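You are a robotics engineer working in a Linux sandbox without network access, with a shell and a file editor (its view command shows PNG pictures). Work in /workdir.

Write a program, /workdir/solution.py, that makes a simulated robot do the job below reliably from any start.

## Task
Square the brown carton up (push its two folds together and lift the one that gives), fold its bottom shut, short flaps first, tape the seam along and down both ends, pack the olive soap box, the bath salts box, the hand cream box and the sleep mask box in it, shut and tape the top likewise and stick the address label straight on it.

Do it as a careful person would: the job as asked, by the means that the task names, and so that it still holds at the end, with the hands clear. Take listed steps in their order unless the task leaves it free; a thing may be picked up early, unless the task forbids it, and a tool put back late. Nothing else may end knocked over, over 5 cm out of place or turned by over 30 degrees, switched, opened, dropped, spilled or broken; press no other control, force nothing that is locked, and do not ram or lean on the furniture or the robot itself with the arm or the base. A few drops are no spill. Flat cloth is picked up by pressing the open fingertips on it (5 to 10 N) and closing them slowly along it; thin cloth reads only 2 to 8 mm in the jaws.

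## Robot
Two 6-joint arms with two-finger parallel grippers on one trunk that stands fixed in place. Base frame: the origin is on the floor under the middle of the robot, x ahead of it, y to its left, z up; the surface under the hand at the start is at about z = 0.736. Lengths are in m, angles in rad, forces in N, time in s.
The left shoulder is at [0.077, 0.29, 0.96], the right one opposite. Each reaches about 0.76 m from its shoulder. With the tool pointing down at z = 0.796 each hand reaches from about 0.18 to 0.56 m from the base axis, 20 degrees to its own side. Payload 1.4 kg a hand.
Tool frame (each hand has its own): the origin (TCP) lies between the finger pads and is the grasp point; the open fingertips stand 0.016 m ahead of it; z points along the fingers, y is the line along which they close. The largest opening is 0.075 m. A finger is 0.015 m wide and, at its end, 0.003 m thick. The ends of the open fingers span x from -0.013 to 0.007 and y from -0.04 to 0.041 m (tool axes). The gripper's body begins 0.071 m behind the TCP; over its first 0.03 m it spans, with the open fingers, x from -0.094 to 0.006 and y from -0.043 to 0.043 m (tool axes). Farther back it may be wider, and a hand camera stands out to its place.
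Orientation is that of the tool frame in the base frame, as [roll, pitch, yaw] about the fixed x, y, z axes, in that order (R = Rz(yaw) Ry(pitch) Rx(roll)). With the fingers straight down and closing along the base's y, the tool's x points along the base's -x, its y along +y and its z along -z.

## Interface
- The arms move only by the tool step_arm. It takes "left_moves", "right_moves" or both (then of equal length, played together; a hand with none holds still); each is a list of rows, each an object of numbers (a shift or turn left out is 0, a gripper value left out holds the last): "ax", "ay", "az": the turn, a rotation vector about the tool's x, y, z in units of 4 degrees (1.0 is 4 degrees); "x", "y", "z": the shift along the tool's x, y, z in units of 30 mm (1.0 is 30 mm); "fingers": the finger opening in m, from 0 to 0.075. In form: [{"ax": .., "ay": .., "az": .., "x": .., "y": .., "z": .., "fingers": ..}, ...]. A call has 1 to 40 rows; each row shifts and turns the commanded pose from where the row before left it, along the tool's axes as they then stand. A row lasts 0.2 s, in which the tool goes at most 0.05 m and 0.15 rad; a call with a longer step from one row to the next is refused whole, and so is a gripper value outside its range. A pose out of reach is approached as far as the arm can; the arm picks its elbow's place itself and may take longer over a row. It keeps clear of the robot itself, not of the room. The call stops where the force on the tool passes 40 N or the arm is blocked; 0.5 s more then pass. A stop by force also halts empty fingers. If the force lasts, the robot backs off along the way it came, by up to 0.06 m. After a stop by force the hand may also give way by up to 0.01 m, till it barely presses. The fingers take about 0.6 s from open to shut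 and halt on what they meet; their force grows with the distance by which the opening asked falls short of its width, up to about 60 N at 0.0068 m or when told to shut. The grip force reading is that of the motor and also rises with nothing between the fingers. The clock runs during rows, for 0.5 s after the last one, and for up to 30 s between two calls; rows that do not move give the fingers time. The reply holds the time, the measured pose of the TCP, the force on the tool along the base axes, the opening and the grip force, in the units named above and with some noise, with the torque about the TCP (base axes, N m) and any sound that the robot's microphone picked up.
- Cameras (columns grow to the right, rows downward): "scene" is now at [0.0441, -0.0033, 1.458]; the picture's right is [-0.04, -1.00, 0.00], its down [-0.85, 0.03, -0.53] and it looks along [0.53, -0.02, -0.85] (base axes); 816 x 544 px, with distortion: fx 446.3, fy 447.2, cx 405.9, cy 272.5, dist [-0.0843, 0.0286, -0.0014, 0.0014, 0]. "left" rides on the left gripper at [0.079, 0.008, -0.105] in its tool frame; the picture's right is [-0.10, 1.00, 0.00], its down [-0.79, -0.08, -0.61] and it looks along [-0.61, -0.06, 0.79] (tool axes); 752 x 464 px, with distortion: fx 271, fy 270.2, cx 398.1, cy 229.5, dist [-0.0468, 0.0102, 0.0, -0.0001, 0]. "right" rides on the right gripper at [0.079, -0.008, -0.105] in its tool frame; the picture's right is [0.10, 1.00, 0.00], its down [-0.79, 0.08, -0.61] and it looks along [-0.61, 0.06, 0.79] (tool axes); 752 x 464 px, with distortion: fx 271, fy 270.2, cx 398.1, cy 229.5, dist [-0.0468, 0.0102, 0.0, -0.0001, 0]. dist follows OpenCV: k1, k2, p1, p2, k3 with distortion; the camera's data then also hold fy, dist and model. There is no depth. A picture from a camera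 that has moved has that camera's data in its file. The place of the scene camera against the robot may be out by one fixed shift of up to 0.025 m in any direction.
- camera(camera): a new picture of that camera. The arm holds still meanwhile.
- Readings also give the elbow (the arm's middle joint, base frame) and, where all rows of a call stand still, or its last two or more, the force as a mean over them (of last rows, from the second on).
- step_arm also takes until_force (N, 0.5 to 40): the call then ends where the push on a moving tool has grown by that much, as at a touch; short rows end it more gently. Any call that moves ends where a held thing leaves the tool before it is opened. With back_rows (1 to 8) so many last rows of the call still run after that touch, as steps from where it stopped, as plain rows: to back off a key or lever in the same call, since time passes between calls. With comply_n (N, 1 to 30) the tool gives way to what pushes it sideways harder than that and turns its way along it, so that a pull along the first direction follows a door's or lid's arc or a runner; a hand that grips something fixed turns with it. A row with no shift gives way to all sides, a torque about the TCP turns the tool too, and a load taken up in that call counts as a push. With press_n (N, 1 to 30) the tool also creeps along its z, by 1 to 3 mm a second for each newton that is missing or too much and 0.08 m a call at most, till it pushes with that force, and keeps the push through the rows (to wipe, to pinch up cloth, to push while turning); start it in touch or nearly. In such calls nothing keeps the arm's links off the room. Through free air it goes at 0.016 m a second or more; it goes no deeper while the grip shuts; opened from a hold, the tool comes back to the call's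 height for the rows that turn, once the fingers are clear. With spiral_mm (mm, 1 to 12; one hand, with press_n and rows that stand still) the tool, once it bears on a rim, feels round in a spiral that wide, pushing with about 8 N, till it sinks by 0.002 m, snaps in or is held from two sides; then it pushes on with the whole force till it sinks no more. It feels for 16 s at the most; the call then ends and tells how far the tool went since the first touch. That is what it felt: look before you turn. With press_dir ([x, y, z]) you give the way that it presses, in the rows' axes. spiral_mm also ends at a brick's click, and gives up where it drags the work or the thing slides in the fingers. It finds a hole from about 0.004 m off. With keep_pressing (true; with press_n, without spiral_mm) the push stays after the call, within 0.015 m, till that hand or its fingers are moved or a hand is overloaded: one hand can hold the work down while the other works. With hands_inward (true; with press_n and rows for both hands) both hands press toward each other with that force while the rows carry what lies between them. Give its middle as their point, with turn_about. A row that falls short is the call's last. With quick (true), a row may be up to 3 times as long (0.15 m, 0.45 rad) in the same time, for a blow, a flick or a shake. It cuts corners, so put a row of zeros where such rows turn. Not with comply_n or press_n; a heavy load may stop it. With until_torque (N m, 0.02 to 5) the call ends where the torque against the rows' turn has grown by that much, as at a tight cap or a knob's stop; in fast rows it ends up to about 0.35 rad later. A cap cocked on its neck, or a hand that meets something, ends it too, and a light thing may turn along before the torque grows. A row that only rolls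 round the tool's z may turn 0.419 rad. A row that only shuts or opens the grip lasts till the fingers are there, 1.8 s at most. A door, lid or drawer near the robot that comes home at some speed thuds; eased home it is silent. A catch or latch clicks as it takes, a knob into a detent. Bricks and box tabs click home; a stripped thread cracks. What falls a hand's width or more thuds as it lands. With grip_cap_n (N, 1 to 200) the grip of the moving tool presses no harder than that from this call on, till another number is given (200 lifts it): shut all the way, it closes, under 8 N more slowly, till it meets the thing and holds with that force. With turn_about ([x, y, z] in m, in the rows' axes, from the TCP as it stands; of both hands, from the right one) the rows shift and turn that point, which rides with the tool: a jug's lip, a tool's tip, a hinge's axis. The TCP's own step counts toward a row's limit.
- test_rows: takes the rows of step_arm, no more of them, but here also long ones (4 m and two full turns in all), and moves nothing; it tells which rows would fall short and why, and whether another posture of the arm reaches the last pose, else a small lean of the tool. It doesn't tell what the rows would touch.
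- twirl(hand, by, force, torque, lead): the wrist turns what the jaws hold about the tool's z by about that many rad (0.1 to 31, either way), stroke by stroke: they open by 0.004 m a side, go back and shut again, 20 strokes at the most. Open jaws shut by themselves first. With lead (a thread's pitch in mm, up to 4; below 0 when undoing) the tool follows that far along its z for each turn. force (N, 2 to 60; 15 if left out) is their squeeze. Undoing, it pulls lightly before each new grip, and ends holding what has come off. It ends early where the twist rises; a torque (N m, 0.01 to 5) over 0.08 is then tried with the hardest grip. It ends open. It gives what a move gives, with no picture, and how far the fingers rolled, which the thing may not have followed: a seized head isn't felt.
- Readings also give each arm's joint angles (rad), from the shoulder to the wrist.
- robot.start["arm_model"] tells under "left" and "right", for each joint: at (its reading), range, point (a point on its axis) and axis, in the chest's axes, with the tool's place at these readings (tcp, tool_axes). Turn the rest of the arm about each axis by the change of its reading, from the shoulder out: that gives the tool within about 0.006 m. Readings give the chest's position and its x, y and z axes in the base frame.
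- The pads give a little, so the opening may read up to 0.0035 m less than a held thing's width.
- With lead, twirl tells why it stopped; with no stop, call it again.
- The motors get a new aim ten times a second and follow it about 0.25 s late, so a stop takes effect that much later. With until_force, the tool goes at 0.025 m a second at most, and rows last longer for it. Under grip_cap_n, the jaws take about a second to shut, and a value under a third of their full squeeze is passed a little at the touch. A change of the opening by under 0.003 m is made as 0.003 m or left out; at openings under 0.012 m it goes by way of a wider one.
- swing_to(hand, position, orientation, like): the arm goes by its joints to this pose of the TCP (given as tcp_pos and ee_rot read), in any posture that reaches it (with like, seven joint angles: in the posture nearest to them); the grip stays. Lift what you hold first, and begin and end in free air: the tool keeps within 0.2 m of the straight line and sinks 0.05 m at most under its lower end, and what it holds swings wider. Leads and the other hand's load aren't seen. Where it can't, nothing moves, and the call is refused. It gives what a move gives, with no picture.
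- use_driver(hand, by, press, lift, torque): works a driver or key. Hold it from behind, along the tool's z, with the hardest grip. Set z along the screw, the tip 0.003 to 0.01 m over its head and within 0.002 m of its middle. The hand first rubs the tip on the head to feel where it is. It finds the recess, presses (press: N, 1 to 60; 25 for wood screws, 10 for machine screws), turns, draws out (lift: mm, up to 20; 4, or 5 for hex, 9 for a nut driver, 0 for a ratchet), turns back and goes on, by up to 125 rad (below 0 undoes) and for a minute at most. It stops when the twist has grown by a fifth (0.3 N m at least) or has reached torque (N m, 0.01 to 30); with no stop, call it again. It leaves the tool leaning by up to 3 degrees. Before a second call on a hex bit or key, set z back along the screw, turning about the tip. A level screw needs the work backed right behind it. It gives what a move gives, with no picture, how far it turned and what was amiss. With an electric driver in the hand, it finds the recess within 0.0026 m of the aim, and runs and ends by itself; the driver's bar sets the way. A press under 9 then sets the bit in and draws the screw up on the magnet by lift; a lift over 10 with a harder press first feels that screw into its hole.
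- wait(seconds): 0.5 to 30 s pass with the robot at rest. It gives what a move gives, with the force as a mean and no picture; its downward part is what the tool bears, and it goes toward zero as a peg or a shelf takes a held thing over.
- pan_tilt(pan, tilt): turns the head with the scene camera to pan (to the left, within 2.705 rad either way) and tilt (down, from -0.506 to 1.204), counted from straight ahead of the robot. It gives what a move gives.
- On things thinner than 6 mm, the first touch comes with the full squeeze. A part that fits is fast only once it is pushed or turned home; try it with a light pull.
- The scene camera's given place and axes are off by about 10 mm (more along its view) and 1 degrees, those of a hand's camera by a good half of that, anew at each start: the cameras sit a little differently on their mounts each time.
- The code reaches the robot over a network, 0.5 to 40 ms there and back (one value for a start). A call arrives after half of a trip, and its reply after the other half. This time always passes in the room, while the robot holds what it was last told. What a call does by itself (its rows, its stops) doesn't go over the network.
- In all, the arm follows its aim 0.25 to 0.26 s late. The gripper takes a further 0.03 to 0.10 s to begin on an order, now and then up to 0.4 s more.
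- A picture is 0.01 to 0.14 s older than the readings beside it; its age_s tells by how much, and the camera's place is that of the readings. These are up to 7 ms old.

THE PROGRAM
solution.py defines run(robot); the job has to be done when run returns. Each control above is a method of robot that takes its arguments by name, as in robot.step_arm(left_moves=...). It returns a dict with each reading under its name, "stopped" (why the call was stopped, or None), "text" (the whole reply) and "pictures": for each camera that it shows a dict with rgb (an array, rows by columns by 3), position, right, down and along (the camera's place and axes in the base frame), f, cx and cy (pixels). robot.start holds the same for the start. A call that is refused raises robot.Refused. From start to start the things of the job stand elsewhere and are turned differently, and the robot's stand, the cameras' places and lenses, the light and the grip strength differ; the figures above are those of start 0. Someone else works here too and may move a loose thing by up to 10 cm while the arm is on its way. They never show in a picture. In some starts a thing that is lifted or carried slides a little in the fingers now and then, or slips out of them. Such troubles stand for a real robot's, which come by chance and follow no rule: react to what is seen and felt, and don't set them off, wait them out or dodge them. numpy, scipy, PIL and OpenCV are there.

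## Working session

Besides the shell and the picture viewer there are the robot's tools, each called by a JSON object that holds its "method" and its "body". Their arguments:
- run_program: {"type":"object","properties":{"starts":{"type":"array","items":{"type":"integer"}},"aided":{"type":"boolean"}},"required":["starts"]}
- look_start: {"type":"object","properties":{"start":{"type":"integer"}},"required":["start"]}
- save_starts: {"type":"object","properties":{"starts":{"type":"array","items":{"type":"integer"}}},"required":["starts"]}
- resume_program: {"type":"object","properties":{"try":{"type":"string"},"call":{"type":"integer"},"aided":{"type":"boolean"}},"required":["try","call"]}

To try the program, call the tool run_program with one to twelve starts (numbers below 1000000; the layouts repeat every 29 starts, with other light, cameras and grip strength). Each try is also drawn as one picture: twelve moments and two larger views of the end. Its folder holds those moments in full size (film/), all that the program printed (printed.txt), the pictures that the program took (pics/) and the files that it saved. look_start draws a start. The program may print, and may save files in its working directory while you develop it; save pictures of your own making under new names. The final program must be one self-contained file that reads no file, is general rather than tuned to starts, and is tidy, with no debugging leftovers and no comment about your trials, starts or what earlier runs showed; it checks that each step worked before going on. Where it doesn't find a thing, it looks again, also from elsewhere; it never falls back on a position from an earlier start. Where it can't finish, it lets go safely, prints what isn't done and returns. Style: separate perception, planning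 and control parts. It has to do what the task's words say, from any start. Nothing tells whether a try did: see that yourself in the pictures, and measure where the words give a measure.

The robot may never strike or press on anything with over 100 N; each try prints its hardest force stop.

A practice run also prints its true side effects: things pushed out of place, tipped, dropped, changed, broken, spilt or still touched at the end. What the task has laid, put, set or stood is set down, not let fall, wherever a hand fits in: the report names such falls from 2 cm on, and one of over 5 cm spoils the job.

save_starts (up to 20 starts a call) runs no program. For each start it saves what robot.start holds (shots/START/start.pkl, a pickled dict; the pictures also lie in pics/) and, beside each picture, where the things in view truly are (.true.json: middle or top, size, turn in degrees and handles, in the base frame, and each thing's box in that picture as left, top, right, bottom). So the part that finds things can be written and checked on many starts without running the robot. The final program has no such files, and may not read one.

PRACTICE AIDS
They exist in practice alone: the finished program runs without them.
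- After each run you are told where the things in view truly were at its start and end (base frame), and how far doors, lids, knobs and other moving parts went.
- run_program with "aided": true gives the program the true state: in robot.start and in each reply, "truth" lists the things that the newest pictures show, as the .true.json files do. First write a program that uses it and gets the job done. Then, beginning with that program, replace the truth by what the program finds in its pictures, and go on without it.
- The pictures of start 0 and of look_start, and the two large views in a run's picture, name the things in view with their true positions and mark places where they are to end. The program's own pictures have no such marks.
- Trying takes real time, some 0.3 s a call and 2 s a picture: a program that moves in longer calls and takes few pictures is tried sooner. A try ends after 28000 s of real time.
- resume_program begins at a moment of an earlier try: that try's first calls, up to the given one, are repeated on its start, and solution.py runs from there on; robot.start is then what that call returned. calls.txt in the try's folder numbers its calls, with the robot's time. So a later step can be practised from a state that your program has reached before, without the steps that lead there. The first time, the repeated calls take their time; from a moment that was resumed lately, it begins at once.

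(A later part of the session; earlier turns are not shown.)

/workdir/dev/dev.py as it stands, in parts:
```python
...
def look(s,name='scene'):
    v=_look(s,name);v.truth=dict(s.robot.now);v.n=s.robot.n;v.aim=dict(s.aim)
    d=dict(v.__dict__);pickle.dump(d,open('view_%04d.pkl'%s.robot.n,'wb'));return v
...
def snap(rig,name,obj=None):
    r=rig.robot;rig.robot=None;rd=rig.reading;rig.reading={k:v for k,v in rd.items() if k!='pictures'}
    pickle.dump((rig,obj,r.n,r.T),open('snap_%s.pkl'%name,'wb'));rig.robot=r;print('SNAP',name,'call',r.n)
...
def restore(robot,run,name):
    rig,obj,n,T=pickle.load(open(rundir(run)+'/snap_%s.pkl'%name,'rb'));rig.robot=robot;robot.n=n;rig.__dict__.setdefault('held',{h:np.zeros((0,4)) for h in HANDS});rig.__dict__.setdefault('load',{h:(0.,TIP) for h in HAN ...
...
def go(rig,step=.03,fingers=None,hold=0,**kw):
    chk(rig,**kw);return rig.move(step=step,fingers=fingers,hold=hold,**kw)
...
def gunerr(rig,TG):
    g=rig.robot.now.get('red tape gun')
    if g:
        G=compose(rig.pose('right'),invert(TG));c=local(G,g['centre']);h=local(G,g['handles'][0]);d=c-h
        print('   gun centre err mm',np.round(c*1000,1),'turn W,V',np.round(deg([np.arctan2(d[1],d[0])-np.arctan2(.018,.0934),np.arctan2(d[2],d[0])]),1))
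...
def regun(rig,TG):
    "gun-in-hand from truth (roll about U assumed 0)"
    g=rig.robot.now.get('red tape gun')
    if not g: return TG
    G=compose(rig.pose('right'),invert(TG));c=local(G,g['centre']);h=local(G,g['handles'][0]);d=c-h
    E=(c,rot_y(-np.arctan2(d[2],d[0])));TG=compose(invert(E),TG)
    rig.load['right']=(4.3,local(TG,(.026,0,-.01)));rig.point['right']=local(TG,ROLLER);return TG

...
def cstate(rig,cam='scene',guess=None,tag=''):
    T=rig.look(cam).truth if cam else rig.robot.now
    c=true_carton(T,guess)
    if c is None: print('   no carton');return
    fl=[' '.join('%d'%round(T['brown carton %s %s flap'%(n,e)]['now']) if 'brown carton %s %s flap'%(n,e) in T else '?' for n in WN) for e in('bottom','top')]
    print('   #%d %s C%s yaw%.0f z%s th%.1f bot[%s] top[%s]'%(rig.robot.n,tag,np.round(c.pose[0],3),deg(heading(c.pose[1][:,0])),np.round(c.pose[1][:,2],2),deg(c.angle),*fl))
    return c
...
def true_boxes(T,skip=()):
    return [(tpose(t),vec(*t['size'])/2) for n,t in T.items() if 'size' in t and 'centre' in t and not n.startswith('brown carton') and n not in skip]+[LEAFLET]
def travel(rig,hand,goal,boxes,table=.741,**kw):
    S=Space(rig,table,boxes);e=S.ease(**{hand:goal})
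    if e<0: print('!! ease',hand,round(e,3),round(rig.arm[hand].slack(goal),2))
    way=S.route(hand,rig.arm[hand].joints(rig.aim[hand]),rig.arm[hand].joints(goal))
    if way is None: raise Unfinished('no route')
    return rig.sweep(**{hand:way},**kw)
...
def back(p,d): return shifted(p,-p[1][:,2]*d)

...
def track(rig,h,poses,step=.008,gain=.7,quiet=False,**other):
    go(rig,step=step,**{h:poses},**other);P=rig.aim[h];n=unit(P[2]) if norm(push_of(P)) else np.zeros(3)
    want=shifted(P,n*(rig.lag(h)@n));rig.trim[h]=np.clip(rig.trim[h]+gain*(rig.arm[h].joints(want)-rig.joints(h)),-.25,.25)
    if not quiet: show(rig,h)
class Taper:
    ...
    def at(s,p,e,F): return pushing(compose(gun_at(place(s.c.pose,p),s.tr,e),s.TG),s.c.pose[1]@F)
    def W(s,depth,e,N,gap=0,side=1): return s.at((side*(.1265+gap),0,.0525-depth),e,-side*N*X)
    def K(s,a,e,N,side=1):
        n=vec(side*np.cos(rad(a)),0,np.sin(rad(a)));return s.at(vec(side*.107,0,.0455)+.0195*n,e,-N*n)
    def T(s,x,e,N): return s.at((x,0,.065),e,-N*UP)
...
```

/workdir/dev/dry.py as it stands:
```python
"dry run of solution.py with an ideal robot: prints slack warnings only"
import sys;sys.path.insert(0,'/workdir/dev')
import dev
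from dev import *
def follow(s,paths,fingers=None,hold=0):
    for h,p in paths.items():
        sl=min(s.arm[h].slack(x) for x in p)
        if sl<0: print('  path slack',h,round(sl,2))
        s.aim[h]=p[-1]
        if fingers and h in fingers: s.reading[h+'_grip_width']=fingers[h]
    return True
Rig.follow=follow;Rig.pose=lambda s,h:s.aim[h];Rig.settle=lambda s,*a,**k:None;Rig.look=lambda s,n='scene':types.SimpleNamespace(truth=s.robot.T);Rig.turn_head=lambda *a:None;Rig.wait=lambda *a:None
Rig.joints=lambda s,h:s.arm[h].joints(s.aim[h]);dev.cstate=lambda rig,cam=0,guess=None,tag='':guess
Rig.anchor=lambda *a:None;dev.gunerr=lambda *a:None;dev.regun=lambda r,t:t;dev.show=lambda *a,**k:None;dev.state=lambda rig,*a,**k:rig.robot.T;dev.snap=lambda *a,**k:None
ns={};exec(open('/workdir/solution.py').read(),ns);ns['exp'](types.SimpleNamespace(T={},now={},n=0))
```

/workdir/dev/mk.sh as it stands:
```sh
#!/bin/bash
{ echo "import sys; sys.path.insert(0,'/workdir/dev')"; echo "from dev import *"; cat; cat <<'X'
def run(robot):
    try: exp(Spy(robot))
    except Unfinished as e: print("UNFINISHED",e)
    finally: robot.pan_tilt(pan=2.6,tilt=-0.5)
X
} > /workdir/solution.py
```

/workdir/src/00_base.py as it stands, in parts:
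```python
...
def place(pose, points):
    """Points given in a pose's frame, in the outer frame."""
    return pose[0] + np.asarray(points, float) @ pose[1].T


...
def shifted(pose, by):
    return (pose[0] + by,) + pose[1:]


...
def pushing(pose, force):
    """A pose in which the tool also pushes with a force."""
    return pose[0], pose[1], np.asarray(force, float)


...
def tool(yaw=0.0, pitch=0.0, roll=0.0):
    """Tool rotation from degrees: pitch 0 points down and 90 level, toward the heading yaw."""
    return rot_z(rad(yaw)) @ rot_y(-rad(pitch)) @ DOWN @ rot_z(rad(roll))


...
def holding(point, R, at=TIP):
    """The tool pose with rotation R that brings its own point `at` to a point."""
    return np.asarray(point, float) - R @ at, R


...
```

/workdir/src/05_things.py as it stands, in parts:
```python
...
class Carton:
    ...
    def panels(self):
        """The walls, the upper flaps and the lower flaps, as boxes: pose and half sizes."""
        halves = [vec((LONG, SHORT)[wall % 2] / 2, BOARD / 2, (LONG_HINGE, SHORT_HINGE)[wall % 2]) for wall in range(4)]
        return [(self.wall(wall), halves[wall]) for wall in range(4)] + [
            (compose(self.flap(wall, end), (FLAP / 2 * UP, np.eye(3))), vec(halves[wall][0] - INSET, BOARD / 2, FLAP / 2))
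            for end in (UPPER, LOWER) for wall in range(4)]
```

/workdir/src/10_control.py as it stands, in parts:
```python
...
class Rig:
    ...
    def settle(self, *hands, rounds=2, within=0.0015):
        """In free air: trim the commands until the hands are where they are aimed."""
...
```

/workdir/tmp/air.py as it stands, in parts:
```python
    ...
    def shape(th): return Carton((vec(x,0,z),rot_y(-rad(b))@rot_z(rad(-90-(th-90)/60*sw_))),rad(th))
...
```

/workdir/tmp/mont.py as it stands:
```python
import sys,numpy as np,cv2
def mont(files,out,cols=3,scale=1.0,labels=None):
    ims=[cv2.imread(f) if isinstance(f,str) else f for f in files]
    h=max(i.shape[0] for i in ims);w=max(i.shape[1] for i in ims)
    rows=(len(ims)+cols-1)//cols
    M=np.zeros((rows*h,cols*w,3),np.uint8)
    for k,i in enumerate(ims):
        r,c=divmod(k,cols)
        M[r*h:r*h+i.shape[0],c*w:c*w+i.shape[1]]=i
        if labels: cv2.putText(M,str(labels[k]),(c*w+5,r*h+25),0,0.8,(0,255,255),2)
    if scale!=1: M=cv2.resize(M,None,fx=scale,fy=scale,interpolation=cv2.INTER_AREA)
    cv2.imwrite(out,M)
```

{"method": "resume_program", "body": {"try": "037_start14", "call": 180, "aided": true}}

```text
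start 14: the program ran to its end; ended at 491 s after 75 calls; force stops 0; side effects: supply carton back bottom is still touched; tape gun is still touched; picture: runs/044_start14/film.png
truly, at the start (base frame, m): brown carton middle [0.415, -0.135, 0.743], turned -92.0 degrees; olive soap box middle [0.365, 0.076, 0.757], turned 79.0 degrees; brown carton inside top [0.371, -0.133, 0.824], turned -92.0 degrees; bath salts box middle [0.437, 0.221, 0.763], turned 77.0 degrees; hand cream box middle [0.474, 0.082, 0.757], turned 60.0 degrees; sleep mask box middle [0.337, 0.208, 0.755], turned 159.0 degrees; address label middle [0.608, 0.067, 0.816], turned -90.0 degrees; brown carton left bottom flap middle [0.329, -0.101, 0.749], turned to 0.0 degrees (shut 90.0, open 0.0); brown carton front bottom flap middle [0.324, -0.131, 0.743], turned to 0.0 degrees (shut 90.0, open 0.0); brown carton left wall middle [0.416, -0.104, 0.749], turned to 2.0 degrees (shut 90.0, open 0.0); brown carton back bottom flap middle [0.318, -0.291, 0.752], turned to 0.0 degrees (shut 90.0, open 0.0); brown carton back wall middle [0.409, -0.294, 0.752], turned to 178.0 degrees (shut 90.0, open 0.0); brown carton left top flap middle [0.504, -0.108, 0.749], turned to 0.0 degrees (shut 90.0, open 0.0); twine spool middle [0.407, 0.32, 0.786], turned -87.0 degrees; brown carton front top flap middle [0.507, -0.138, 0.743], turned to 0.0 degrees (shut 90.0, open 0.0); brown carton back top flap middle [0.5, -0.298, 0.752], turned to 0.0 degrees (shut 90.0, open 0.0)
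truly, at the end (base frame, m): brown carton middle [0.382, -0.209, 0.872], turned -56.0 degrees; brown carton inside top [0.45, -0.164, 0.917], turned -56.0 degrees; brown carton back bottom flap middle [0.487, -0.146, 0.923], turned to 90.3 degrees (shut 90.0, open 0.0); brown carton back wall middle [0.521, -0.124, 0.872], turned to 92.4 degrees (shut 90.0, open 0.0); brown carton left bottom flap middle [0.411, -0.108, 0.919], turned to 90.0 degrees (shut 90.0, open 0.0); red tape gun middle [0.415, -0.111, 1.087], turned -57.0 degrees; brown carton left wall middle [0.389, -0.073, 0.872], turned to 87.6 degrees (shut 90.0, open 0.0); brown carton front bottom flap middle [0.415, -0.187, 0.923], turned to 90.3 degrees (shut 90.0, open 0.0); brown carton right bottom flap middle [0.492, -0.225, 0.919], turned to 90.0 degrees (shut 90.0, open 0.0); brown carton back top flap middle [0.521, -0.124, 0.781], turned to 0.7 degrees (shut 90.0, open 0.0); brown carton right wall middle [0.514, -0.259, 0.872], turned to 87.6 degrees (shut 90.0, open 0.0); brown carton front top flap middle [0.382, -0.209, 0.781], turned to 1.1 degrees (shut 90.0, open 0.0); brown carton right top flap middle [0.513, -0.259, 0.785], turned to 0.2 degrees (shut 90.0, open 0.0); leaflet middle [0.801, -0.246, 0.874], turned -68.0 degrees
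truly, parts that move: brown carton left bottom flap turns from 90 (shut) to 0 (open) degrees: 0 at the start, 0 to 108.7 on the way, 90 at the end; brown carton front bottom flap turns from 90 (shut) to 0 (open) degrees: 0 at the start, -0.7 to 90.3 on the way, 90.3 at the end; brown carton left wall turns from 90 (shut) to 0 (open) degrees: 2 at the start, 2 to 89.4 on the way, 87.6 at the end; brown carton back bottom flap turns from 90 (shut) to 0 (open) degrees: 0 at the start, -0.8 to 90.3 on the way, 90.3 at the end; brown carton back wall turns from 90 (shut) to 0 (open) degrees: 178 at the start, 90.6 to 178 on the way, 92.4 at the end; brown carton left top flap turns from 90 (shut) to 0 (open) degrees: 0 at the start, -0.1 to 0 on the way, -0.1 at the end; brown carton front top flap turns from 90 (shut) to 0 (open) degrees: 0 at the start, -0.4 to 1.1 on the way, 1.1 at the end; brown carton back top flap turns from 90 (shut) to 0 (open) degrees: 0 at the start, 0 to 1.8 on the way, 0.7 at the end
SNAP longs call 205
   #215 CARTON [0.384, -0.212, 0.872] -56.0 90 bbf=40.6 bw=92.4 fbf=41.6 lbf=88.6 lw=87.6 rbf=88.6 ('red tape gun', [0.485, -0.536, 0.77], 25.0, 0)
   gun centre err mm [-4.6 -5.1 -3.9] turn W,V [-0.5 -6.1]
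#232  l [ 0.408 -0.103  0.959] lag[-4  3 -6] a[1 1 0] P[-1  2 -1] w74.7 | r [ 0.559 -0.289  0.89 ] lag[2 0 1] a[ 0 -1  0] P[0 0 0] w21.8
   #232  C[ 0.454 -0.169  0.872] yaw-56 z[-0.  0.  1.] th87.6 bot[57 89 56 89] top[0 ? ? 0]
#233  l [ 0.405 -0.103  0.927] lag[-7  4  2] a[0 1 0] P[  0   0 -11] w34.0 | r [ 0.559 -0.289  0.89 ] lag[2 0 1] a[ 0 -1  0] P[0 0 0] w21.8
   #234  C[ 0.454 -0.169  0.872] yaw-56 z[-0. -0.  1.] th87.6 bot[90 90 90 90] top[1 ? 1 0]
SNAP ready call 234
#237  r [ 0.522 -0.272  0.873] lag[-3  2  3] a[1 1 0] P[-2  5 -1] w21.8
  #238 heard: rip
#238  r [ 0.522 -0.271  0.891] lag[-3  3 -4] a[0 1 0] P[-2  4  0] w21.8
#239  r [ 0.522 -0.271  0.912] lag[-2  3 -1] a[0 0 0] P[-2  3  0] w21.8
#240  r [ 0.521 -0.27   0.926] lag[-2  3  1] a[0 0 0] P[-1  2 -1] w21.8
#241  r [ 0.518 -0.264  0.934] lag[ 5 -6 -3] a[-1 -1 -1] P[ 0  1 -1] w21.8
  #242 heard: rip
#242  r [ 0.518 -0.261  0.935] lag[ 17 -22  -3] a[-3 -3 -3] P[-1  2 -4] w21.8
#242  l [ 0.406 -0.102  0.927] lag[-7  5  2] a[0 0 0] P[  0   0 -11] w34.0 | r [ 0.518 -0.261  0.935] lag[ 17 -22  -3] a[-3 -3 -3] P[-1  2 -4] w21.8
   #243  C[ 0.454 -0.169  0.872] yaw-56 z[-0. -0.  1.] th87.6 bot[90 90 90 90] top[0 ? 1 0]
  #244 heard: rip
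#244  r [ 0.482 -0.213  0.937] lag[-5  6  0] a[1 0 1] P[  0   1 -10] w21.8
#245  l [ 0.387 -0.069  0.98 ] lag[-3  5  5] a[ 0 -1  0] P[-1  0  1] w34.8 | r [ 0.48  -0.21   0.937] lag[-7  9 -1] a[1 1 1] P[  0   1 -10] w21.8
   #245  C[ 0.452 -0.166  0.872] yaw-56 z[-0.  0.  1.] th87.6 bot[90 90 90 90] top[0 ? 1 0]
  #249 heard: rip
#249  r [ 0.462 -0.179  0.937] lag[-3  6  0] a[1 1 1] P[ 0  1 -8] w21.8
  #250 heard: rip, rip
#250  r [ 0.435 -0.141  0.938] lag[-2  3  1] a[0 0 0] P[-1  0 -8] w21.8
  #251 heard: rip
#251  r [ 0.409 -0.102  0.938] lag[0 1 1] a[0 0 0] P[-1  0 -8] w21.8
#251  l [ 0.49  -0.086  0.953] lag[2 0 1] a[0 0 0] P[ 0 -1  0] w0.0 | r [ 0.409 -0.102  0.938] lag[0 1 1] a[0 0 0] P[-1  0 -8] w21.8
   #252  C[ 0.452 -0.166  0.872] yaw-56 z[-0.  0.  1.] th87.6 bot[90 90 90 90] top[? ? 1 0]
#253  l [ 0.487 -0.105  0.925] lag[0 6 1] a[1 1 1] P[  0  -2 -10] w0.0 | r [ 0.409 -0.102  0.938] lag[-1  1  1] a[0 0 0] P[-1  0 -8] w21.8
   #254  C[ 0.451 -0.166  0.872] yaw-56 z[0. 0. 1.] th87.6 bot[90 90 90 90] top[? ? 1 0]
SNAP top call 254
```

```bash
cd /workdir && dev/mk.sh <<'E'
def exp(robot):
    rig,(F,c,TG,GG)=restore(robot,'044','top');table=F[0][2];t=Taper(c,TG);h='right'
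    def st(cam=None): return cstate(rig,cam,guess=c)
    L=rig.aim['left']
    track(rig,h,t.T(-.107,70,5));track(rig,h,[t.K(a,62,3,-1) for a in (70,45)]);st()
    track(rig,h,[t.K(a,55,4,-1) for a in (20,0)],left=pushing(L,-10*UP+3*t.tr));st()
    for d in (.02,.04,.055): track(rig,h,t.W(d,52,4,0,-1));st()
    rig.look();rig.look('right');snap(rig,'down',(F,c,TG,GG))
    for e in (60,68,76): track(rig,h,t.W(.055,e,3,0,-1));st()
    rig.look()
    for d,e,g in ((.055,85,.02),(.07,85,.02),(.085,85,.02),(.1,85,.02),(.1,85,.05),(.1,85,.08),(.1,85,.11)): track(rig,h,t.W(d,e,0,g,-1),left=L);st()
    rig.look()
E
python3 dev/dry.py
```

```text
(no output)
```

{"method": "resume_program", "body": {"try": "044_start14", "call": 254, "aided": true}}

```text
start 14: the program ran to its end; ended at 512 s after 21 calls; force stops 0; side effects: tape gun is still touched; picture: runs/045_start14/film.png
truly, at the start (base frame, m): brown carton middle [0.415, -0.135, 0.743], turned -92.0 degrees; olive soap box middle [0.365, 0.076, 0.757], turned 79.0 degrees; brown carton inside top [0.371, -0.133, 0.824], turned -92.0 degrees; bath salts box middle [0.437, 0.221, 0.763], turned 77.0 degrees; hand cream box middle [0.474, 0.082, 0.757], turned 60.0 degrees; sleep mask box middle [0.337, 0.208, 0.755], turned 159.0 degrees; address label middle [0.608, 0.067, 0.816], turned -90.0 degrees; brown carton left bottom flap middle [0.329, -0.101, 0.749], turned to 0.0 degrees (shut 90.0, open 0.0); brown carton front bottom flap middle [0.324, -0.131, 0.743], turned to 0.0 degrees (shut 90.0, open 0.0); brown carton left wall middle [0.416, -0.104, 0.749], turned to 2.0 degrees (shut 90.0, open 0.0); brown carton back bottom flap middle [0.318, -0.291, 0.752], turned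 to 0.0 degrees (shut 90.0, open 0.0); brown carton back wall middle [0.409, -0.294, 0.752], turned to 178.0 degrees (shut 90.0, open 0.0); brown carton left top flap middle [0.504, -0.108, 0.749], turned to 0.0 degrees (shut 90.0, open 0.0); twine spool middle [0.407, 0.32, 0.786], turned -87.0 degrees; brown carton front top flap middle [0.507, -0.138, 0.743], turned to 0.0 degrees (shut 90.0, open 0.0); brown carton back top flap middle [0.5, -0.298, 0.752], turned to 0.0 degrees (shut 90.0, open 0.0)
truly, at the end (base frame, m): brown carton middle [0.215, 0.148, 0.868], turned -85.0 degrees; brown carton inside top [0.295, 0.155, 0.915], turned -85.0 degrees; red tape gun middle [0.341, -0.006, 0.964], turned -83.0 degrees; brown carton right bottom flap middle [0.304, 0.081, 0.917], turned to 89.7 degrees (shut 90.0, open 0.0); brown carton right wall middle [0.307, 0.041, 0.87], turned to 87.6 degrees (shut 90.0, open 0.0); brown carton back bottom flap middle [0.336, 0.152, 0.922], turned to 90.0 degrees (shut 90.0, open 0.0); brown carton front bottom flap middle [0.254, 0.151, 0.92], turned to 90.0 degrees (shut 90.0, open 0.0); brown carton back wall middle [0.378, 0.156, 0.873], turned to 92.4 degrees (shut 90.0, open 0.0); brown carton right top flap middle [0.31, 0.041, 0.783], turned to 0.2 degrees (shut 90.0, open 0.0); brown carton left bottom flap middle [0.287, 0.223, 0.917], turned to 89.7 degrees (shut 90.0, open 0.0); brown carton back top flap middle [0.381, 0.156, 0.781], turned to 1.0 degrees (shut 90.0, open 0.0); brown carton left wall middle [0.287, 0.263, 0.87], turned to 87.6 degrees (shut 90.0, open 0.0); brown carton front top flap middle [0.218, 0.148, 0.776], turned to 0.8 degrees (shut 90.0, open 0.0); leaflet middle [0.801, -0.246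, 0.874], turned -68.0 degrees
truly, parts that move: brown carton left bottom flap turns from 90 (shut) to 0 (open) degrees: 0 at the start, 0 to 108.7 on the way, 89.7 at the end; brown carton front bottom flap turns from 90 (shut) to 0 (open) degrees: 0 at the start, -0.7 to 90.3 on the way, 90 at the end; brown carton left wall turns from 90 (shut) to 0 (open) degrees: 2 at the start, 2 to 89.4 on the way, 87.6 at the end; brown carton back bottom flap turns from 90 (shut) to 0 (open) degrees: 0 at the start, -0.8 to 90.3 on the way, 90 at the end; brown carton back wall turns from 90 (shut) to 0 (open) degrees: 178 at the start, 90.6 to 178 on the way, 92.4 at the end; brown carton left top flap turns from 90 (shut) to 0 (open) degrees: 0 at the start, -0.1 to 0 on the way, -0.1 at the end; brown carton front top flap turns from 90 (shut) to 0 (open) degrees: 0 at the start, -0.7 to 1 on the way, 0.8 at the end; brown carton back top flap turns from 90 (shut) to 0 (open) degrees: 0 at the start, 0 to 1.8 on the way, 1 at the end
r [ 0.396 -0.082  0.914] lag[  9 -14 -17] a[-1 -2 -2] P[ 2  0 -1] w21.8
   #256  C[0.349 0.042 0.872] yaw-80 z[ 0. -0.  1.] th87.6 bot[90 90 90 90] top[? 0 1 ?]
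#257  r [ 0.404 -0.093  0.915] lag[ 20 -30  -3] a[-1 -3 -3] P[ 1  0 -1] w21.8
   #257  C[0.342 0.041 0.872] yaw-80 z[ 0. -0.  1.] th87.6 bot[90 90 90 90] top[? 0 1 ?]
#258  r [ 0.404 -0.093  0.903] lag[ 20 -30  -2] a[-1  0 -1] P[ 1  0 -1] w21.8
   #258  C[0.342 0.041 0.872] yaw-80 z[ 0. -0.  1.] th87.6 bot[90 90 90 90] top[? 0 1 ?]
#259  r [ 0.405 -0.099  0.889] lag[ 22 -35   4] a[-1 -1 -1] P[ 2  0 -3] w21.8
   #259  C[0.342 0.041 0.872] yaw-80 z[ 0. -0.  1.] th87.6 bot[90 90 90 90] top[? 0 1 ?]
#260  r [ 0.408 -0.104  0.875] lag[ 24 -40   5] a[-1 -1 -1] P[ 3  1 -4] w21.8
   #260  C[0.342 0.041 0.872] yaw-80 z[ 0. -0.  1.] th87.6 bot[90 90 90 90] top[? 0 1 ?]
SNAP down call 262
#263  r [ 0.402 -0.091  0.867] lag[ 18 -27  -3] a[2 0 1] P[ 0  1 -1] w21.8
   #263  C[0.339 0.049 0.874] yaw-79 z[-0.    0.01  1.  ] th87.6 bot[90 90 90 90] top[? 0 1 ?]
#264  r [ 0.394 -0.089  0.863] lag[ 10 -25  -6] a[1 0 1] P[-2  0  2] w21.8
   #264  C[0.339 0.048 0.872] yaw-79 z[-0. -0.  1.] th87.6 bot[90 90 90 90] top[? 0 1 ?]
#265  r [ 0.397 -0.08   0.874] lag[ 14 -17   4] a[ 1 -1  1] P[-3 -2  3] w21.8
   #265  C[0.339 0.048 0.872] yaw-79 z[-0. -0.  1.] th87.6 bot[90 90 90 90] top[? 0 1 ?]
#267  r [ 0.368 -0.044  0.874] lag[-4  3  4] a[3 1 3] P[-3 -2  4] w21.8
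   #267  C[0.323 0.081 0.873] yaw-81 z[-0.03  0.02  1.  ] th87.6 bot[90 90 90 90] top[? 0 1 ?]
#268  r [ 0.375 -0.04   0.868] lag[ 3  7 13] a[3 0 1] P[ 1  1 -1] w21.8
   #268  C[0.326 0.081 0.873] yaw-80 z[-0.02  0.02  1.  ] th87.6 bot[90 90 90 90] top[? 0 1 ?]
#269  r [ 0.372 -0.042  0.843] lag[-1  6  3] a[1 0 1] P[0 0 0] w21.8
   #269  C[0.328 0.08  0.872] yaw-80 z[-0. -0.  1.] th87.6 bot[90 90 90 90] top[? 0 1 ?]
#270  r [ 0.371 -0.042  0.828] lag[-1  5  3] a[1 0 0] P[ 1  0 -1] w21.8
   #270  C[0.328 0.08  0.872] yaw-80 z[-0. -0.  1.] th87.6 bot[90 90 90 90] top[? 0 1 ?]
#271  r [ 0.357 -0.029  0.822] lag[ 1 -7 -2] a[-1  0 -1] P[0 1 0] w21.8
   #271  C[0.32  0.094 0.873] yaw-81 z[-0.02  0.01  1.  ] th87.6 bot[90 90 90 90] top[? 0 1 ?]
#272  r [0.34  0.    0.823] lag[ 1 -2 -2] a[-1  0  0] P[-1  0  1] w21.8
   #272  C[0.308 0.124 0.87 ] yaw-82 z[-0.03 -0.    1.  ] th87.6 bot[90 90 90 90] top[? 0 1 ?]
#273  r [0.323 0.026 0.823] lag[ 1 -1 -2] a[0 0 0] P[-2 -1  2] w21.8
   #273  C[0.297 0.152 0.87 ] yaw-85 z[-0.03 -0.    1.  ] th87.6 bot[90 90 90 90] top[? 0 1 ?]
```

```bash
cd /workdir && head -6 runs/045_start14/printed.txt; ls runs/045_start14/film; python3 - <<'E'
import cv2,glob,sys
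sys.path.insert(0,'/workdir/tmp')
from mont import mont
f=sorted(glob.glob('/workdir/runs/045_start14/film/*.png'))
ims=[cv2.imread(x) for x in f[:6]];print(ims[0].shape)
mont([cv2.resize(i,None,fx=520/i.shape[1],fy=520/i.shape[1]) for i in ims],'/workdir/tmp/m0.png',3,1,list(range(6)))
E
```

```text
#255  r [ 0.362 -0.104  0.893] lag[-33 -24 -44] a[-6  7  0] P[0 1 0] w21.8
#256  r [ 0.396 -0.082  0.914] lag[  9 -14 -17] a[-1 -2 -2] P[ 2  0 -1] w21.8
   #256  C[0.349 0.042 0.872] yaw-80 z[ 0. -0.  1.] th87.6 bot[90 90 90 90] top[? 0 1 ?]
#257  r [ 0.404 -0.093  0.915] lag[ 20 -30  -3] a[-1 -3 -3] P[ 1  0 -1] w21.8
   #257  C[0.342 0.041 0.872] yaw-80 z[ 0. -0.  1.] th87.6 bot[90 90 90 90] top[? 0 1 ?]
#258  r [ 0.404 -0.093  0.903] lag[ 20 -30  -2] a[-1  0 -1] P[ 1  0 -1] w21.8
00_372s.png
01_392s.png
02_413s.png
03_437s.png
04_460s.png
05_487s.png
06_487s.png
07_488s.png
08_497s.png
09_501s.png
10_509s.png
11_512s.png
(400, 640, 3)
```

View /workdir/tmp/m0.png

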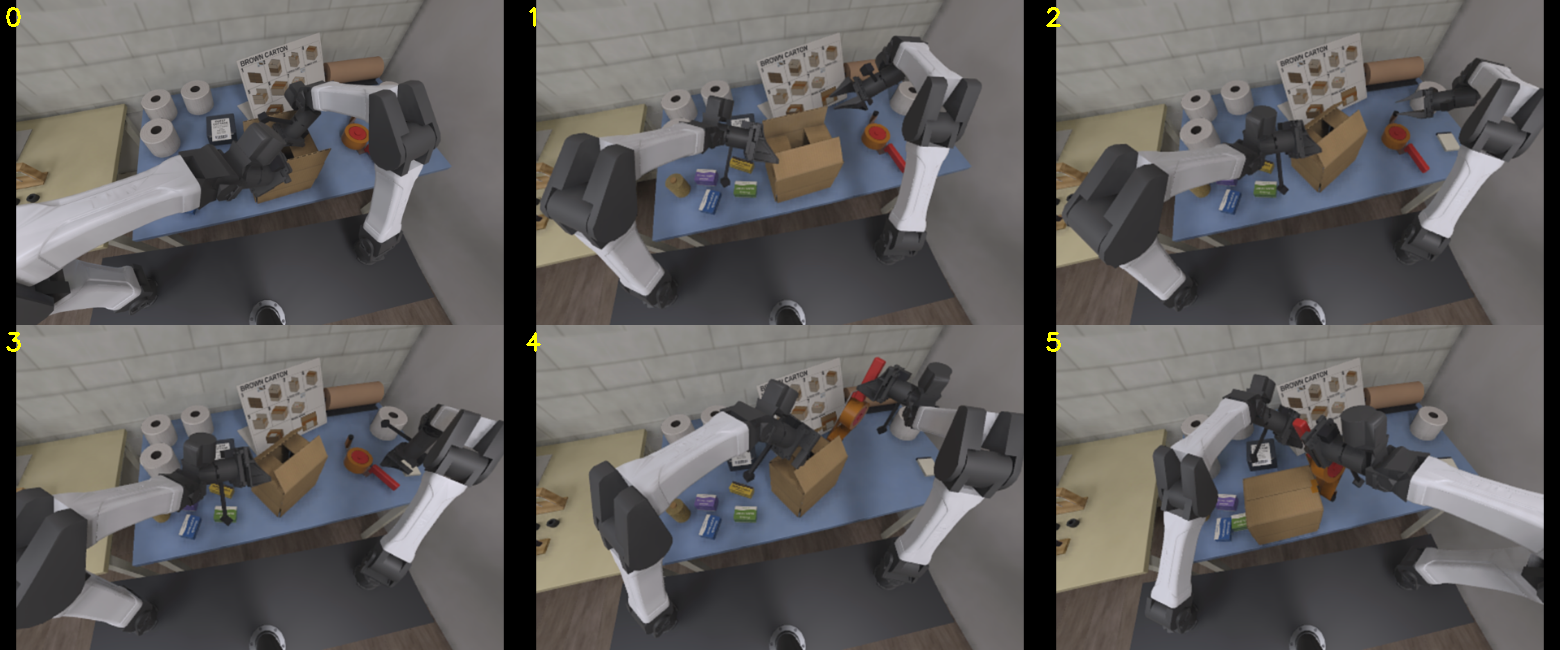

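```bash
cd /workdir && paste <(sed -n '225,254p' runs/044_start14/calls.txt | cut -c1-50) <(sed -n '225,254p' runs/045_start14/calls.txt | cut -c1-80); ls runs/044_start14/film; python3 - <<'E'
import cv2,glob,sys
sys.path.insert(0,'/workdir/tmp')
from mont import mont
f=sorted(glob.glob('/workdir/runs/045_start14/film/*.png'))[4:6]+sorted(glob.glob('/workdir/runs/044_start14/film/*.png'))[8:12]
ims=[cv2.imread(x)[20:300,120:520] for x in f]
mont([cv2.resize(i,None,fx=1.3,fy=1.3) for i in ims],'/workdir/tmp/m0.png',3,1,[x[-8:-4] for x in f])
E
```

```text
225 454.3 s step_arm	225 454.3 s step_arm
226 455.0 s step_arm	226 455.0 s step_arm
227 455.1 s camera	227 455.1 s camera
228 456.8 s step_arm	228 456.8 s step_arm
229 459.7 s step_arm	229 459.6 s step_arm
230 460.5 s step_arm	230 460.3 s step_arm
231 461.3 s step_arm	231 461.1 s step_arm
232 462.6 s step_arm	232 462.4 s step_arm
233 463.9 s step_arm	233 463.8 s step_arm
234 464.0 s camera	234 463.8 s camera
235 464.9 s step_arm	235 464.7 s step_arm
236 465.7 s step_arm	236 465.5 s step_arm
237 466.6 s step_arm	237 466.5 s step_arm
238 468.0 s step_arm	238 467.9 s step_arm
239 469.1 s step_arm	239 469.0 s step_arm
240 470.2 s step_arm	240 470.1 s step_arm
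241 472.2 s step_arm	241 472.1 s step_arm
242 473.7 s step_arm	242 473.6 s step_arm
243 473.8 s camera	243 473.6 s camera
244 475.6 s step_arm	244 475.4 s step_arm
245 477.2 s step_arm	245 477.0 s step_arm
246 478.5 s step_arm	246 478.3 s step_arm
247 479.4 s step_arm	247 479.1 s step_arm
248 480.2 s step_arm	248 479.8 s step_arm
249 482.3 s step_arm	249 481.9 s step_arm
250 484.7 s step_arm	250 484.3 s step_arm
251 487.0 s step_arm	251 486.6 s step_arm
252 487.1 s camera	252 486.6 s camera
253 488.4 s step_arm	253 488.0 s step_arm
254 488.4 s camera	254 488.0 s camera
00_372s.png
01_372s.png
02_392s.png
03_398s.png
04_416s.png
05_438s.png
06_455s.png
07_464s.png
08_474s.png
09_487s.png
10_488s.png
11_491s.png
```

View /workdir/tmp/m0.png

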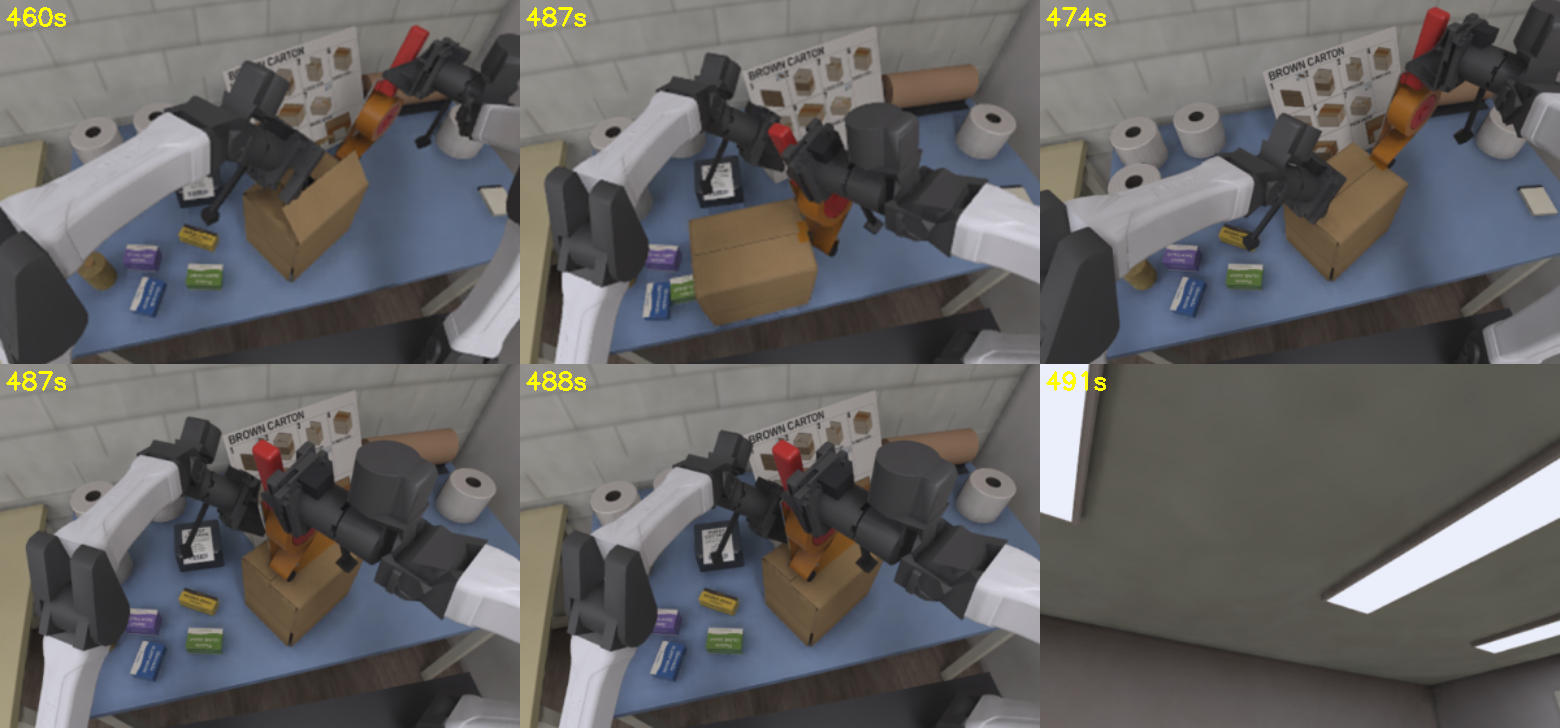

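```bash
cd /workdir && dev/mk.sh <<'E'
def exp(robot):
    rig,(F,c,TG,GG)=restore(robot,'044','ready');table=F[0][2];h='right'
    def st(cam=None): return cstate(rig,cam,guess=c)
    c=st('scene');gunerr(rig,TG);TG=regun(rig,TG);t=Taper(c,TG);L=rig.aim['left']
    go(rig,right=t.W(.055,108,0,.012),step=.015);rig.settle('right')
    track(rig,h,t.W(.055,108,5),left=pushing(L,-12*UP-3*t.tr),quiet=1);track(rig,h,t.W(.03,108,5),quiet=1);track(rig,h,t.W(.01,108,4))
    track(rig,h,t.at((.1265,0,.069),104,0*X),left=L);track(rig,h,t.at((.097,0,.069),100,0*X));track(rig,h,t.T(.097,98,8));track(rig,h,t.T(.06,90,10))
    go(rig,left=shifted(L[:2],t.tr*.04+UP*.05));st()
    L=holding(place(c.pose,(-.03,.06,.0525)),tool(-92,55,-28));O=true_boxes(robot.T,['red tape gun'])+c.panels()
    travel(rig,'left',shifted(back(L,.03),.01*UP),O,fingers=dict(left=0));rig.settle('left')
    for x in (.02,-.03,-.08): track(rig,h,t.T(x,82+x*100,8),quiet=1)
    go(rig,left=pushing(L,-10*UP),step=.01)
    track(rig,h,t.T(-.105,70,5));track(rig,h,[t.K(a,62,2,-1) for a in (70,45)]);st()
    track(rig,h,[t.K(a,55,3,-1) for a in (20,0)],left=pushing(L,-10*UP+3*t.tr));st()
    for d in (.015,.035,.055): track(rig,h,t.W(d,52,5,0,-1));st()
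    rig.look();rig.look('right');snap(rig,'down',(F,c,TG,GG))
    for e in (60,68,76): track(rig,h,t.W(.055,e,3,0,-1))
    st('scene')
    for d,e,g in ((.055,85,.02),(.07,85,.02),(.085,85,.02),(.1,85,.02),(.1,85,.05),(.1,85,.08),(.1,85,.11)): track(rig,h,t.W(d,e,0,g,-1),left=pushing(L,-10*UP))
    st('scene');rig.look('right')
E
python3 dev/dry.py
```

```text
(no output)
```

{"method": "resume_program", "body": {"try": "044_start14", "call": 234, "aided": true}}

```text
start 14: the program ran to its end; ended at 513 s after 41 calls; force stops 0; side effects: supply carton back bottom is still touched; tape gun is still touched; picture: runs/046_start14/film.png
truly, at the start (base frame, m): brown carton middle [0.415, -0.135, 0.743], turned -92.0 degrees; olive soap box middle [0.365, 0.076, 0.757], turned 79.0 degrees; brown carton inside top [0.371, -0.133, 0.824], turned -92.0 degrees; bath salts box middle [0.437, 0.221, 0.763], turned 77.0 degrees; hand cream box middle [0.474, 0.082, 0.757], turned 60.0 degrees; sleep mask box middle [0.337, 0.208, 0.755], turned 159.0 degrees; address label middle [0.608, 0.067, 0.816], turned -90.0 degrees; brown carton left bottom flap middle [0.329, -0.101, 0.749], turned to 0.0 degrees (shut 90.0, open 0.0); brown carton front bottom flap middle [0.324, -0.131, 0.743], turned to 0.0 degrees (shut 90.0, open 0.0); brown carton left wall middle [0.416, -0.104, 0.749], turned to 2.0 degrees (shut 90.0, open 0.0); brown carton back bottom flap middle [0.318, -0.291, 0.752], turned to 0.0 degrees (shut 90.0, open 0.0); brown carton back wall middle [0.409, -0.294, 0.752], turned to 178.0 degrees (shut 90.0, open 0.0); brown carton left top flap middle [0.504, -0.108, 0.749], turned to 0.0 degrees (shut 90.0, open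 0.0); twine spool middle [0.407, 0.32, 0.786], turned -87.0 degrees; brown carton front top flap middle [0.507, -0.138, 0.743], turned to 0.0 degrees (shut 90.0, open 0.0); brown carton back top flap middle [0.5, -0.298, 0.752], turned to 0.0 degrees (shut 90.0, open 0.0)
truly, at the end (base frame, m): brown carton middle [0.351, -0.184, 0.896], turned -56.0 degrees; brown carton inside top [0.412, -0.129, 0.938], turned -56.0 degrees; brown carton back bottom flap middle [0.449, -0.11, 0.945], turned to 90.3 degrees (shut 90.0, open 0.0); brown carton back wall middle [0.49, -0.099, 0.896], turned to 92.4 degrees (shut 90.0, open 0.0); red tape gun middle [0.365, -0.021, 1.044], turned -38.0 degrees; brown carton right bottom flap middle [0.453, -0.187, 0.96], turned to 90.0 degrees (shut 90.0, open 0.0); brown carton front bottom flap middle [0.377, -0.15, 0.944], turned to 90.2 degrees (shut 90.0, open 0.0); brown carton left bottom flap middle [0.374, -0.073, 0.896], turned to 127.0 degrees (shut 90.0, open 0.0); brown carton left wall middle [0.361, -0.052, 0.865], turned to 87.6 degrees (shut 90.0, open 0.0); brown carton right wall middle [0.48, -0.231, 0.926], turned to 87.6 degrees (shut 90.0, open 0.0); brown carton back top flap middle [0.509, -0.116, 0.808], turned to -8.9 degrees (shut 90.0, open 0.0); brown carton right top flap middle [0.493, -0.251, 0.842], turned to 0.2 degrees (shut 90.0, open 0.0); brown carton front top flap middle [0.37, -0.201, 0.808], turned to 10.2 degrees (shut 90.0, open 0.0); leaflet middle [0.801, -0.246, 0.874], turned -68.0 degrees
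truly, parts that move: brown carton left bottom flap turns from 90 (shut) to 0 (open) degrees: 0 at the start, 0 to 127 on the way, 127 at the end; brown carton front bottom flap turns from 90 (shut) to 0 (open) degrees: 0 at the start, -0.7 to 90.3 on the way, 90.2 at the end; brown carton left wall turns from 90 (shut) to 0 (open) degrees: 2 at the start, 2 to 89.4 on the way, 87.6 at the end; brown carton back bottom flap turns from 90 (shut) to 0 (open) degrees: 0 at the start, -0.8 to 90.4 on the way, 90.3 at the end; brown carton back wall turns from 90 (shut) to 0 (open) degrees: 178 at the start, 90.6 to 178 on the way, 92.4 at the end; brown carton left top flap turns from 90 (shut) to 0 (open) degrees: 0 at the start, -0.1 to 0 on the way, -0.1 at the end; brown carton front top flap turns from 90 (shut) to 0 (open) degrees: 0 at the start, -0.7 to 10.2 on the way, 10.2 at the end; brown carton back top flap turns from 90 (shut) to 0 (open) degrees: 0 at the start, -8.9 to 1.8 on the way, -8.9 at the end
 0] P[-1  4  0] w21.8
#242  r [ 0.528 -0.272  0.942] lag[4 2 1] a[-1 -2  0] P[0 0 0] w21.8
#243  r [ 0.512 -0.251  0.947] lag[ 4 -2  5] a[ 0 -1  0] P[ 1  1 -1] w21.8
  #244 heard: rip
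#244  r [ 0.51  -0.252  0.938] lag[ 2 -2  0] a[ 0  0 -1] P[ 0  1 -8] w21.8
  #245 heard: rip
#245  r [ 0.496 -0.231  0.938] lag[  9 -12   0] a[-2 -2 -1] P[  0   2 -10] w21.8
   #246  C[ 0.453 -0.167  0.872] yaw-56 z[-0.  0.  1.] th87.6 bot[90 90 90 90] top[0 ? ? 0]
  #250 heard: rip, rip
  #251 heard: rip, rip
  #252 heard: rip
  #254 heard: rip
#254  r [ 0.395 -0.081  0.939] lag[-1  1  2] a[0 0 0] P[ 0  1 -6] w21.8
#255  r [ 0.392 -0.076  0.938] lag[ 5 -8  7] a[-1 -1 -1] P[ 1  0 -3] w21.8
   #255  C[ 0.452 -0.168  0.872] yaw-56 z[0. 0. 1.] th87.6 bot[90 90 90 90] top[? ? 0 0]
#256  r [ 0.399 -0.08   0.937] lag[ 15 -16  19] a[-1 -3 -2] P[ 0  0 -3] w21.8
   #256  C[ 0.452 -0.168  0.872] yaw-56 z[-0.  0.  1.] th87.6 bot[90 90 90 90] top[? ? 0 0]
  #257 heard: rip
#257  r [ 0.409 -0.094  0.936] lag[ 26 -31  26] a[-2 -4 -2] P[ 0 -1 -7] w21.8
   #257  C[ 0.452 -0.168  0.872] yaw-56 z[-0.  0.  1.] th87.6 bot[90 90 90 90] top[? ? 0 0]
#258  r [ 0.426 -0.095  0.936] lag[ 42 -31  46] a[ 1 -7 -2] P[  3   1 -13] w21.8
   #258  C[ 0.452 -0.168  0.872] yaw-56 z[-0.  0.  1.] th87.6 bot[90 90 90 90] top[? ? 0 0]
#259  r [ 0.441 -0.085  0.933] lag[ 57 -22  63] a[ 5 -9  0] P[  3   2 -18] w22.2
   #259  C[ 0.452 -0.168  0.872] yaw-56 z[-0.  0.  1.] th87.6 bot[90 90 90 90] top[? ? 0 0]
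SNAP down call 261
#262  r [ 0.441 -0.08   0.931] lag[ 57 -17  61] a[  6 -10   1] P[ -4   2 -15] w22.2
#263  r [ 0.441 -0.075  0.934] lag[ 57 -12  64] a[  8 -10  -1] P[ -3   2 -16] w22.6
#264  r [ 0.437 -0.058  0.938] lag[53  5 68] a[12 -9 -1] P[  2   5 -19] w21.8
   #265  C[ 0.452 -0.168  0.872] yaw-56 z[-0.  0.  1.] th87.6 bot[90 90 90 90] top[? ? 0 0]
  #266 heard: snap
#266  r [ 0.407 -0.031  0.917] lag[34 16 47] a[10 -6  1] P[  3  10 -21] w21.8
#267  r [ 0.414 -0.022  0.913] lag[42 25 59] a[ 9 -9  0] P[  2   8 -20] w21.8
#268  r [ 0.416 -0.013  0.909] lag[43 33 69] a[  9 -11   1] P[  4  10 -22] w21.8
#269  r [ 0.42  -0.007  0.91 ] lag[47 40 85] a[ 11 -14   1] P[  8  13 -26] w22.2
#270  r [0.418 0.002 0.905] lag[62 24 81] a[  8 -14  -2] P[ -3   8 -21] w23.3
#271  r [0.398 0.025 0.9  ] lag[59 22 75] a[  8 -14  -1] P[ -7   8 -20] w25.2
#272  r [0.37  0.049 0.891] lag[47 21 66] a[  7 -11  -2] P[ -5  12 -25] w26.3
   #273  C[ 0.421 -0.142  0.896] yaw-56 z[-0.14  0.23  0.96] th87.6 bot[90 90 90 127] top[? ? -9 ?]
```

```bash
cd /workdir && python3 - <<'E'
s=open('solution.py').read()
a=s.index("    track(rig,h,t.T(-.105,70,5))");b=s.index("    for d in (.015,.035,.055)")
s=s[:a]+"""    track(rig,h,t.T(-.102,70,6));track(rig,h,t.at((-.104,0,.067),70,0*X));track(rig,h,t.at((-.132,0,.067),62,0*X));track(rig,h,t.W(.012,55,0,.006,-1));st()
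    track(rig,h,t.W(.012,55,5,0,-1),left=pushing(L,-10*UP+3*t.tr));st()
"""+s[b:].replace("(.015,.035,.055)","(.035,.055)")
open('solution.py','w').write(s)
E
python3 dev/dry.py
```

```text
(no output)
```

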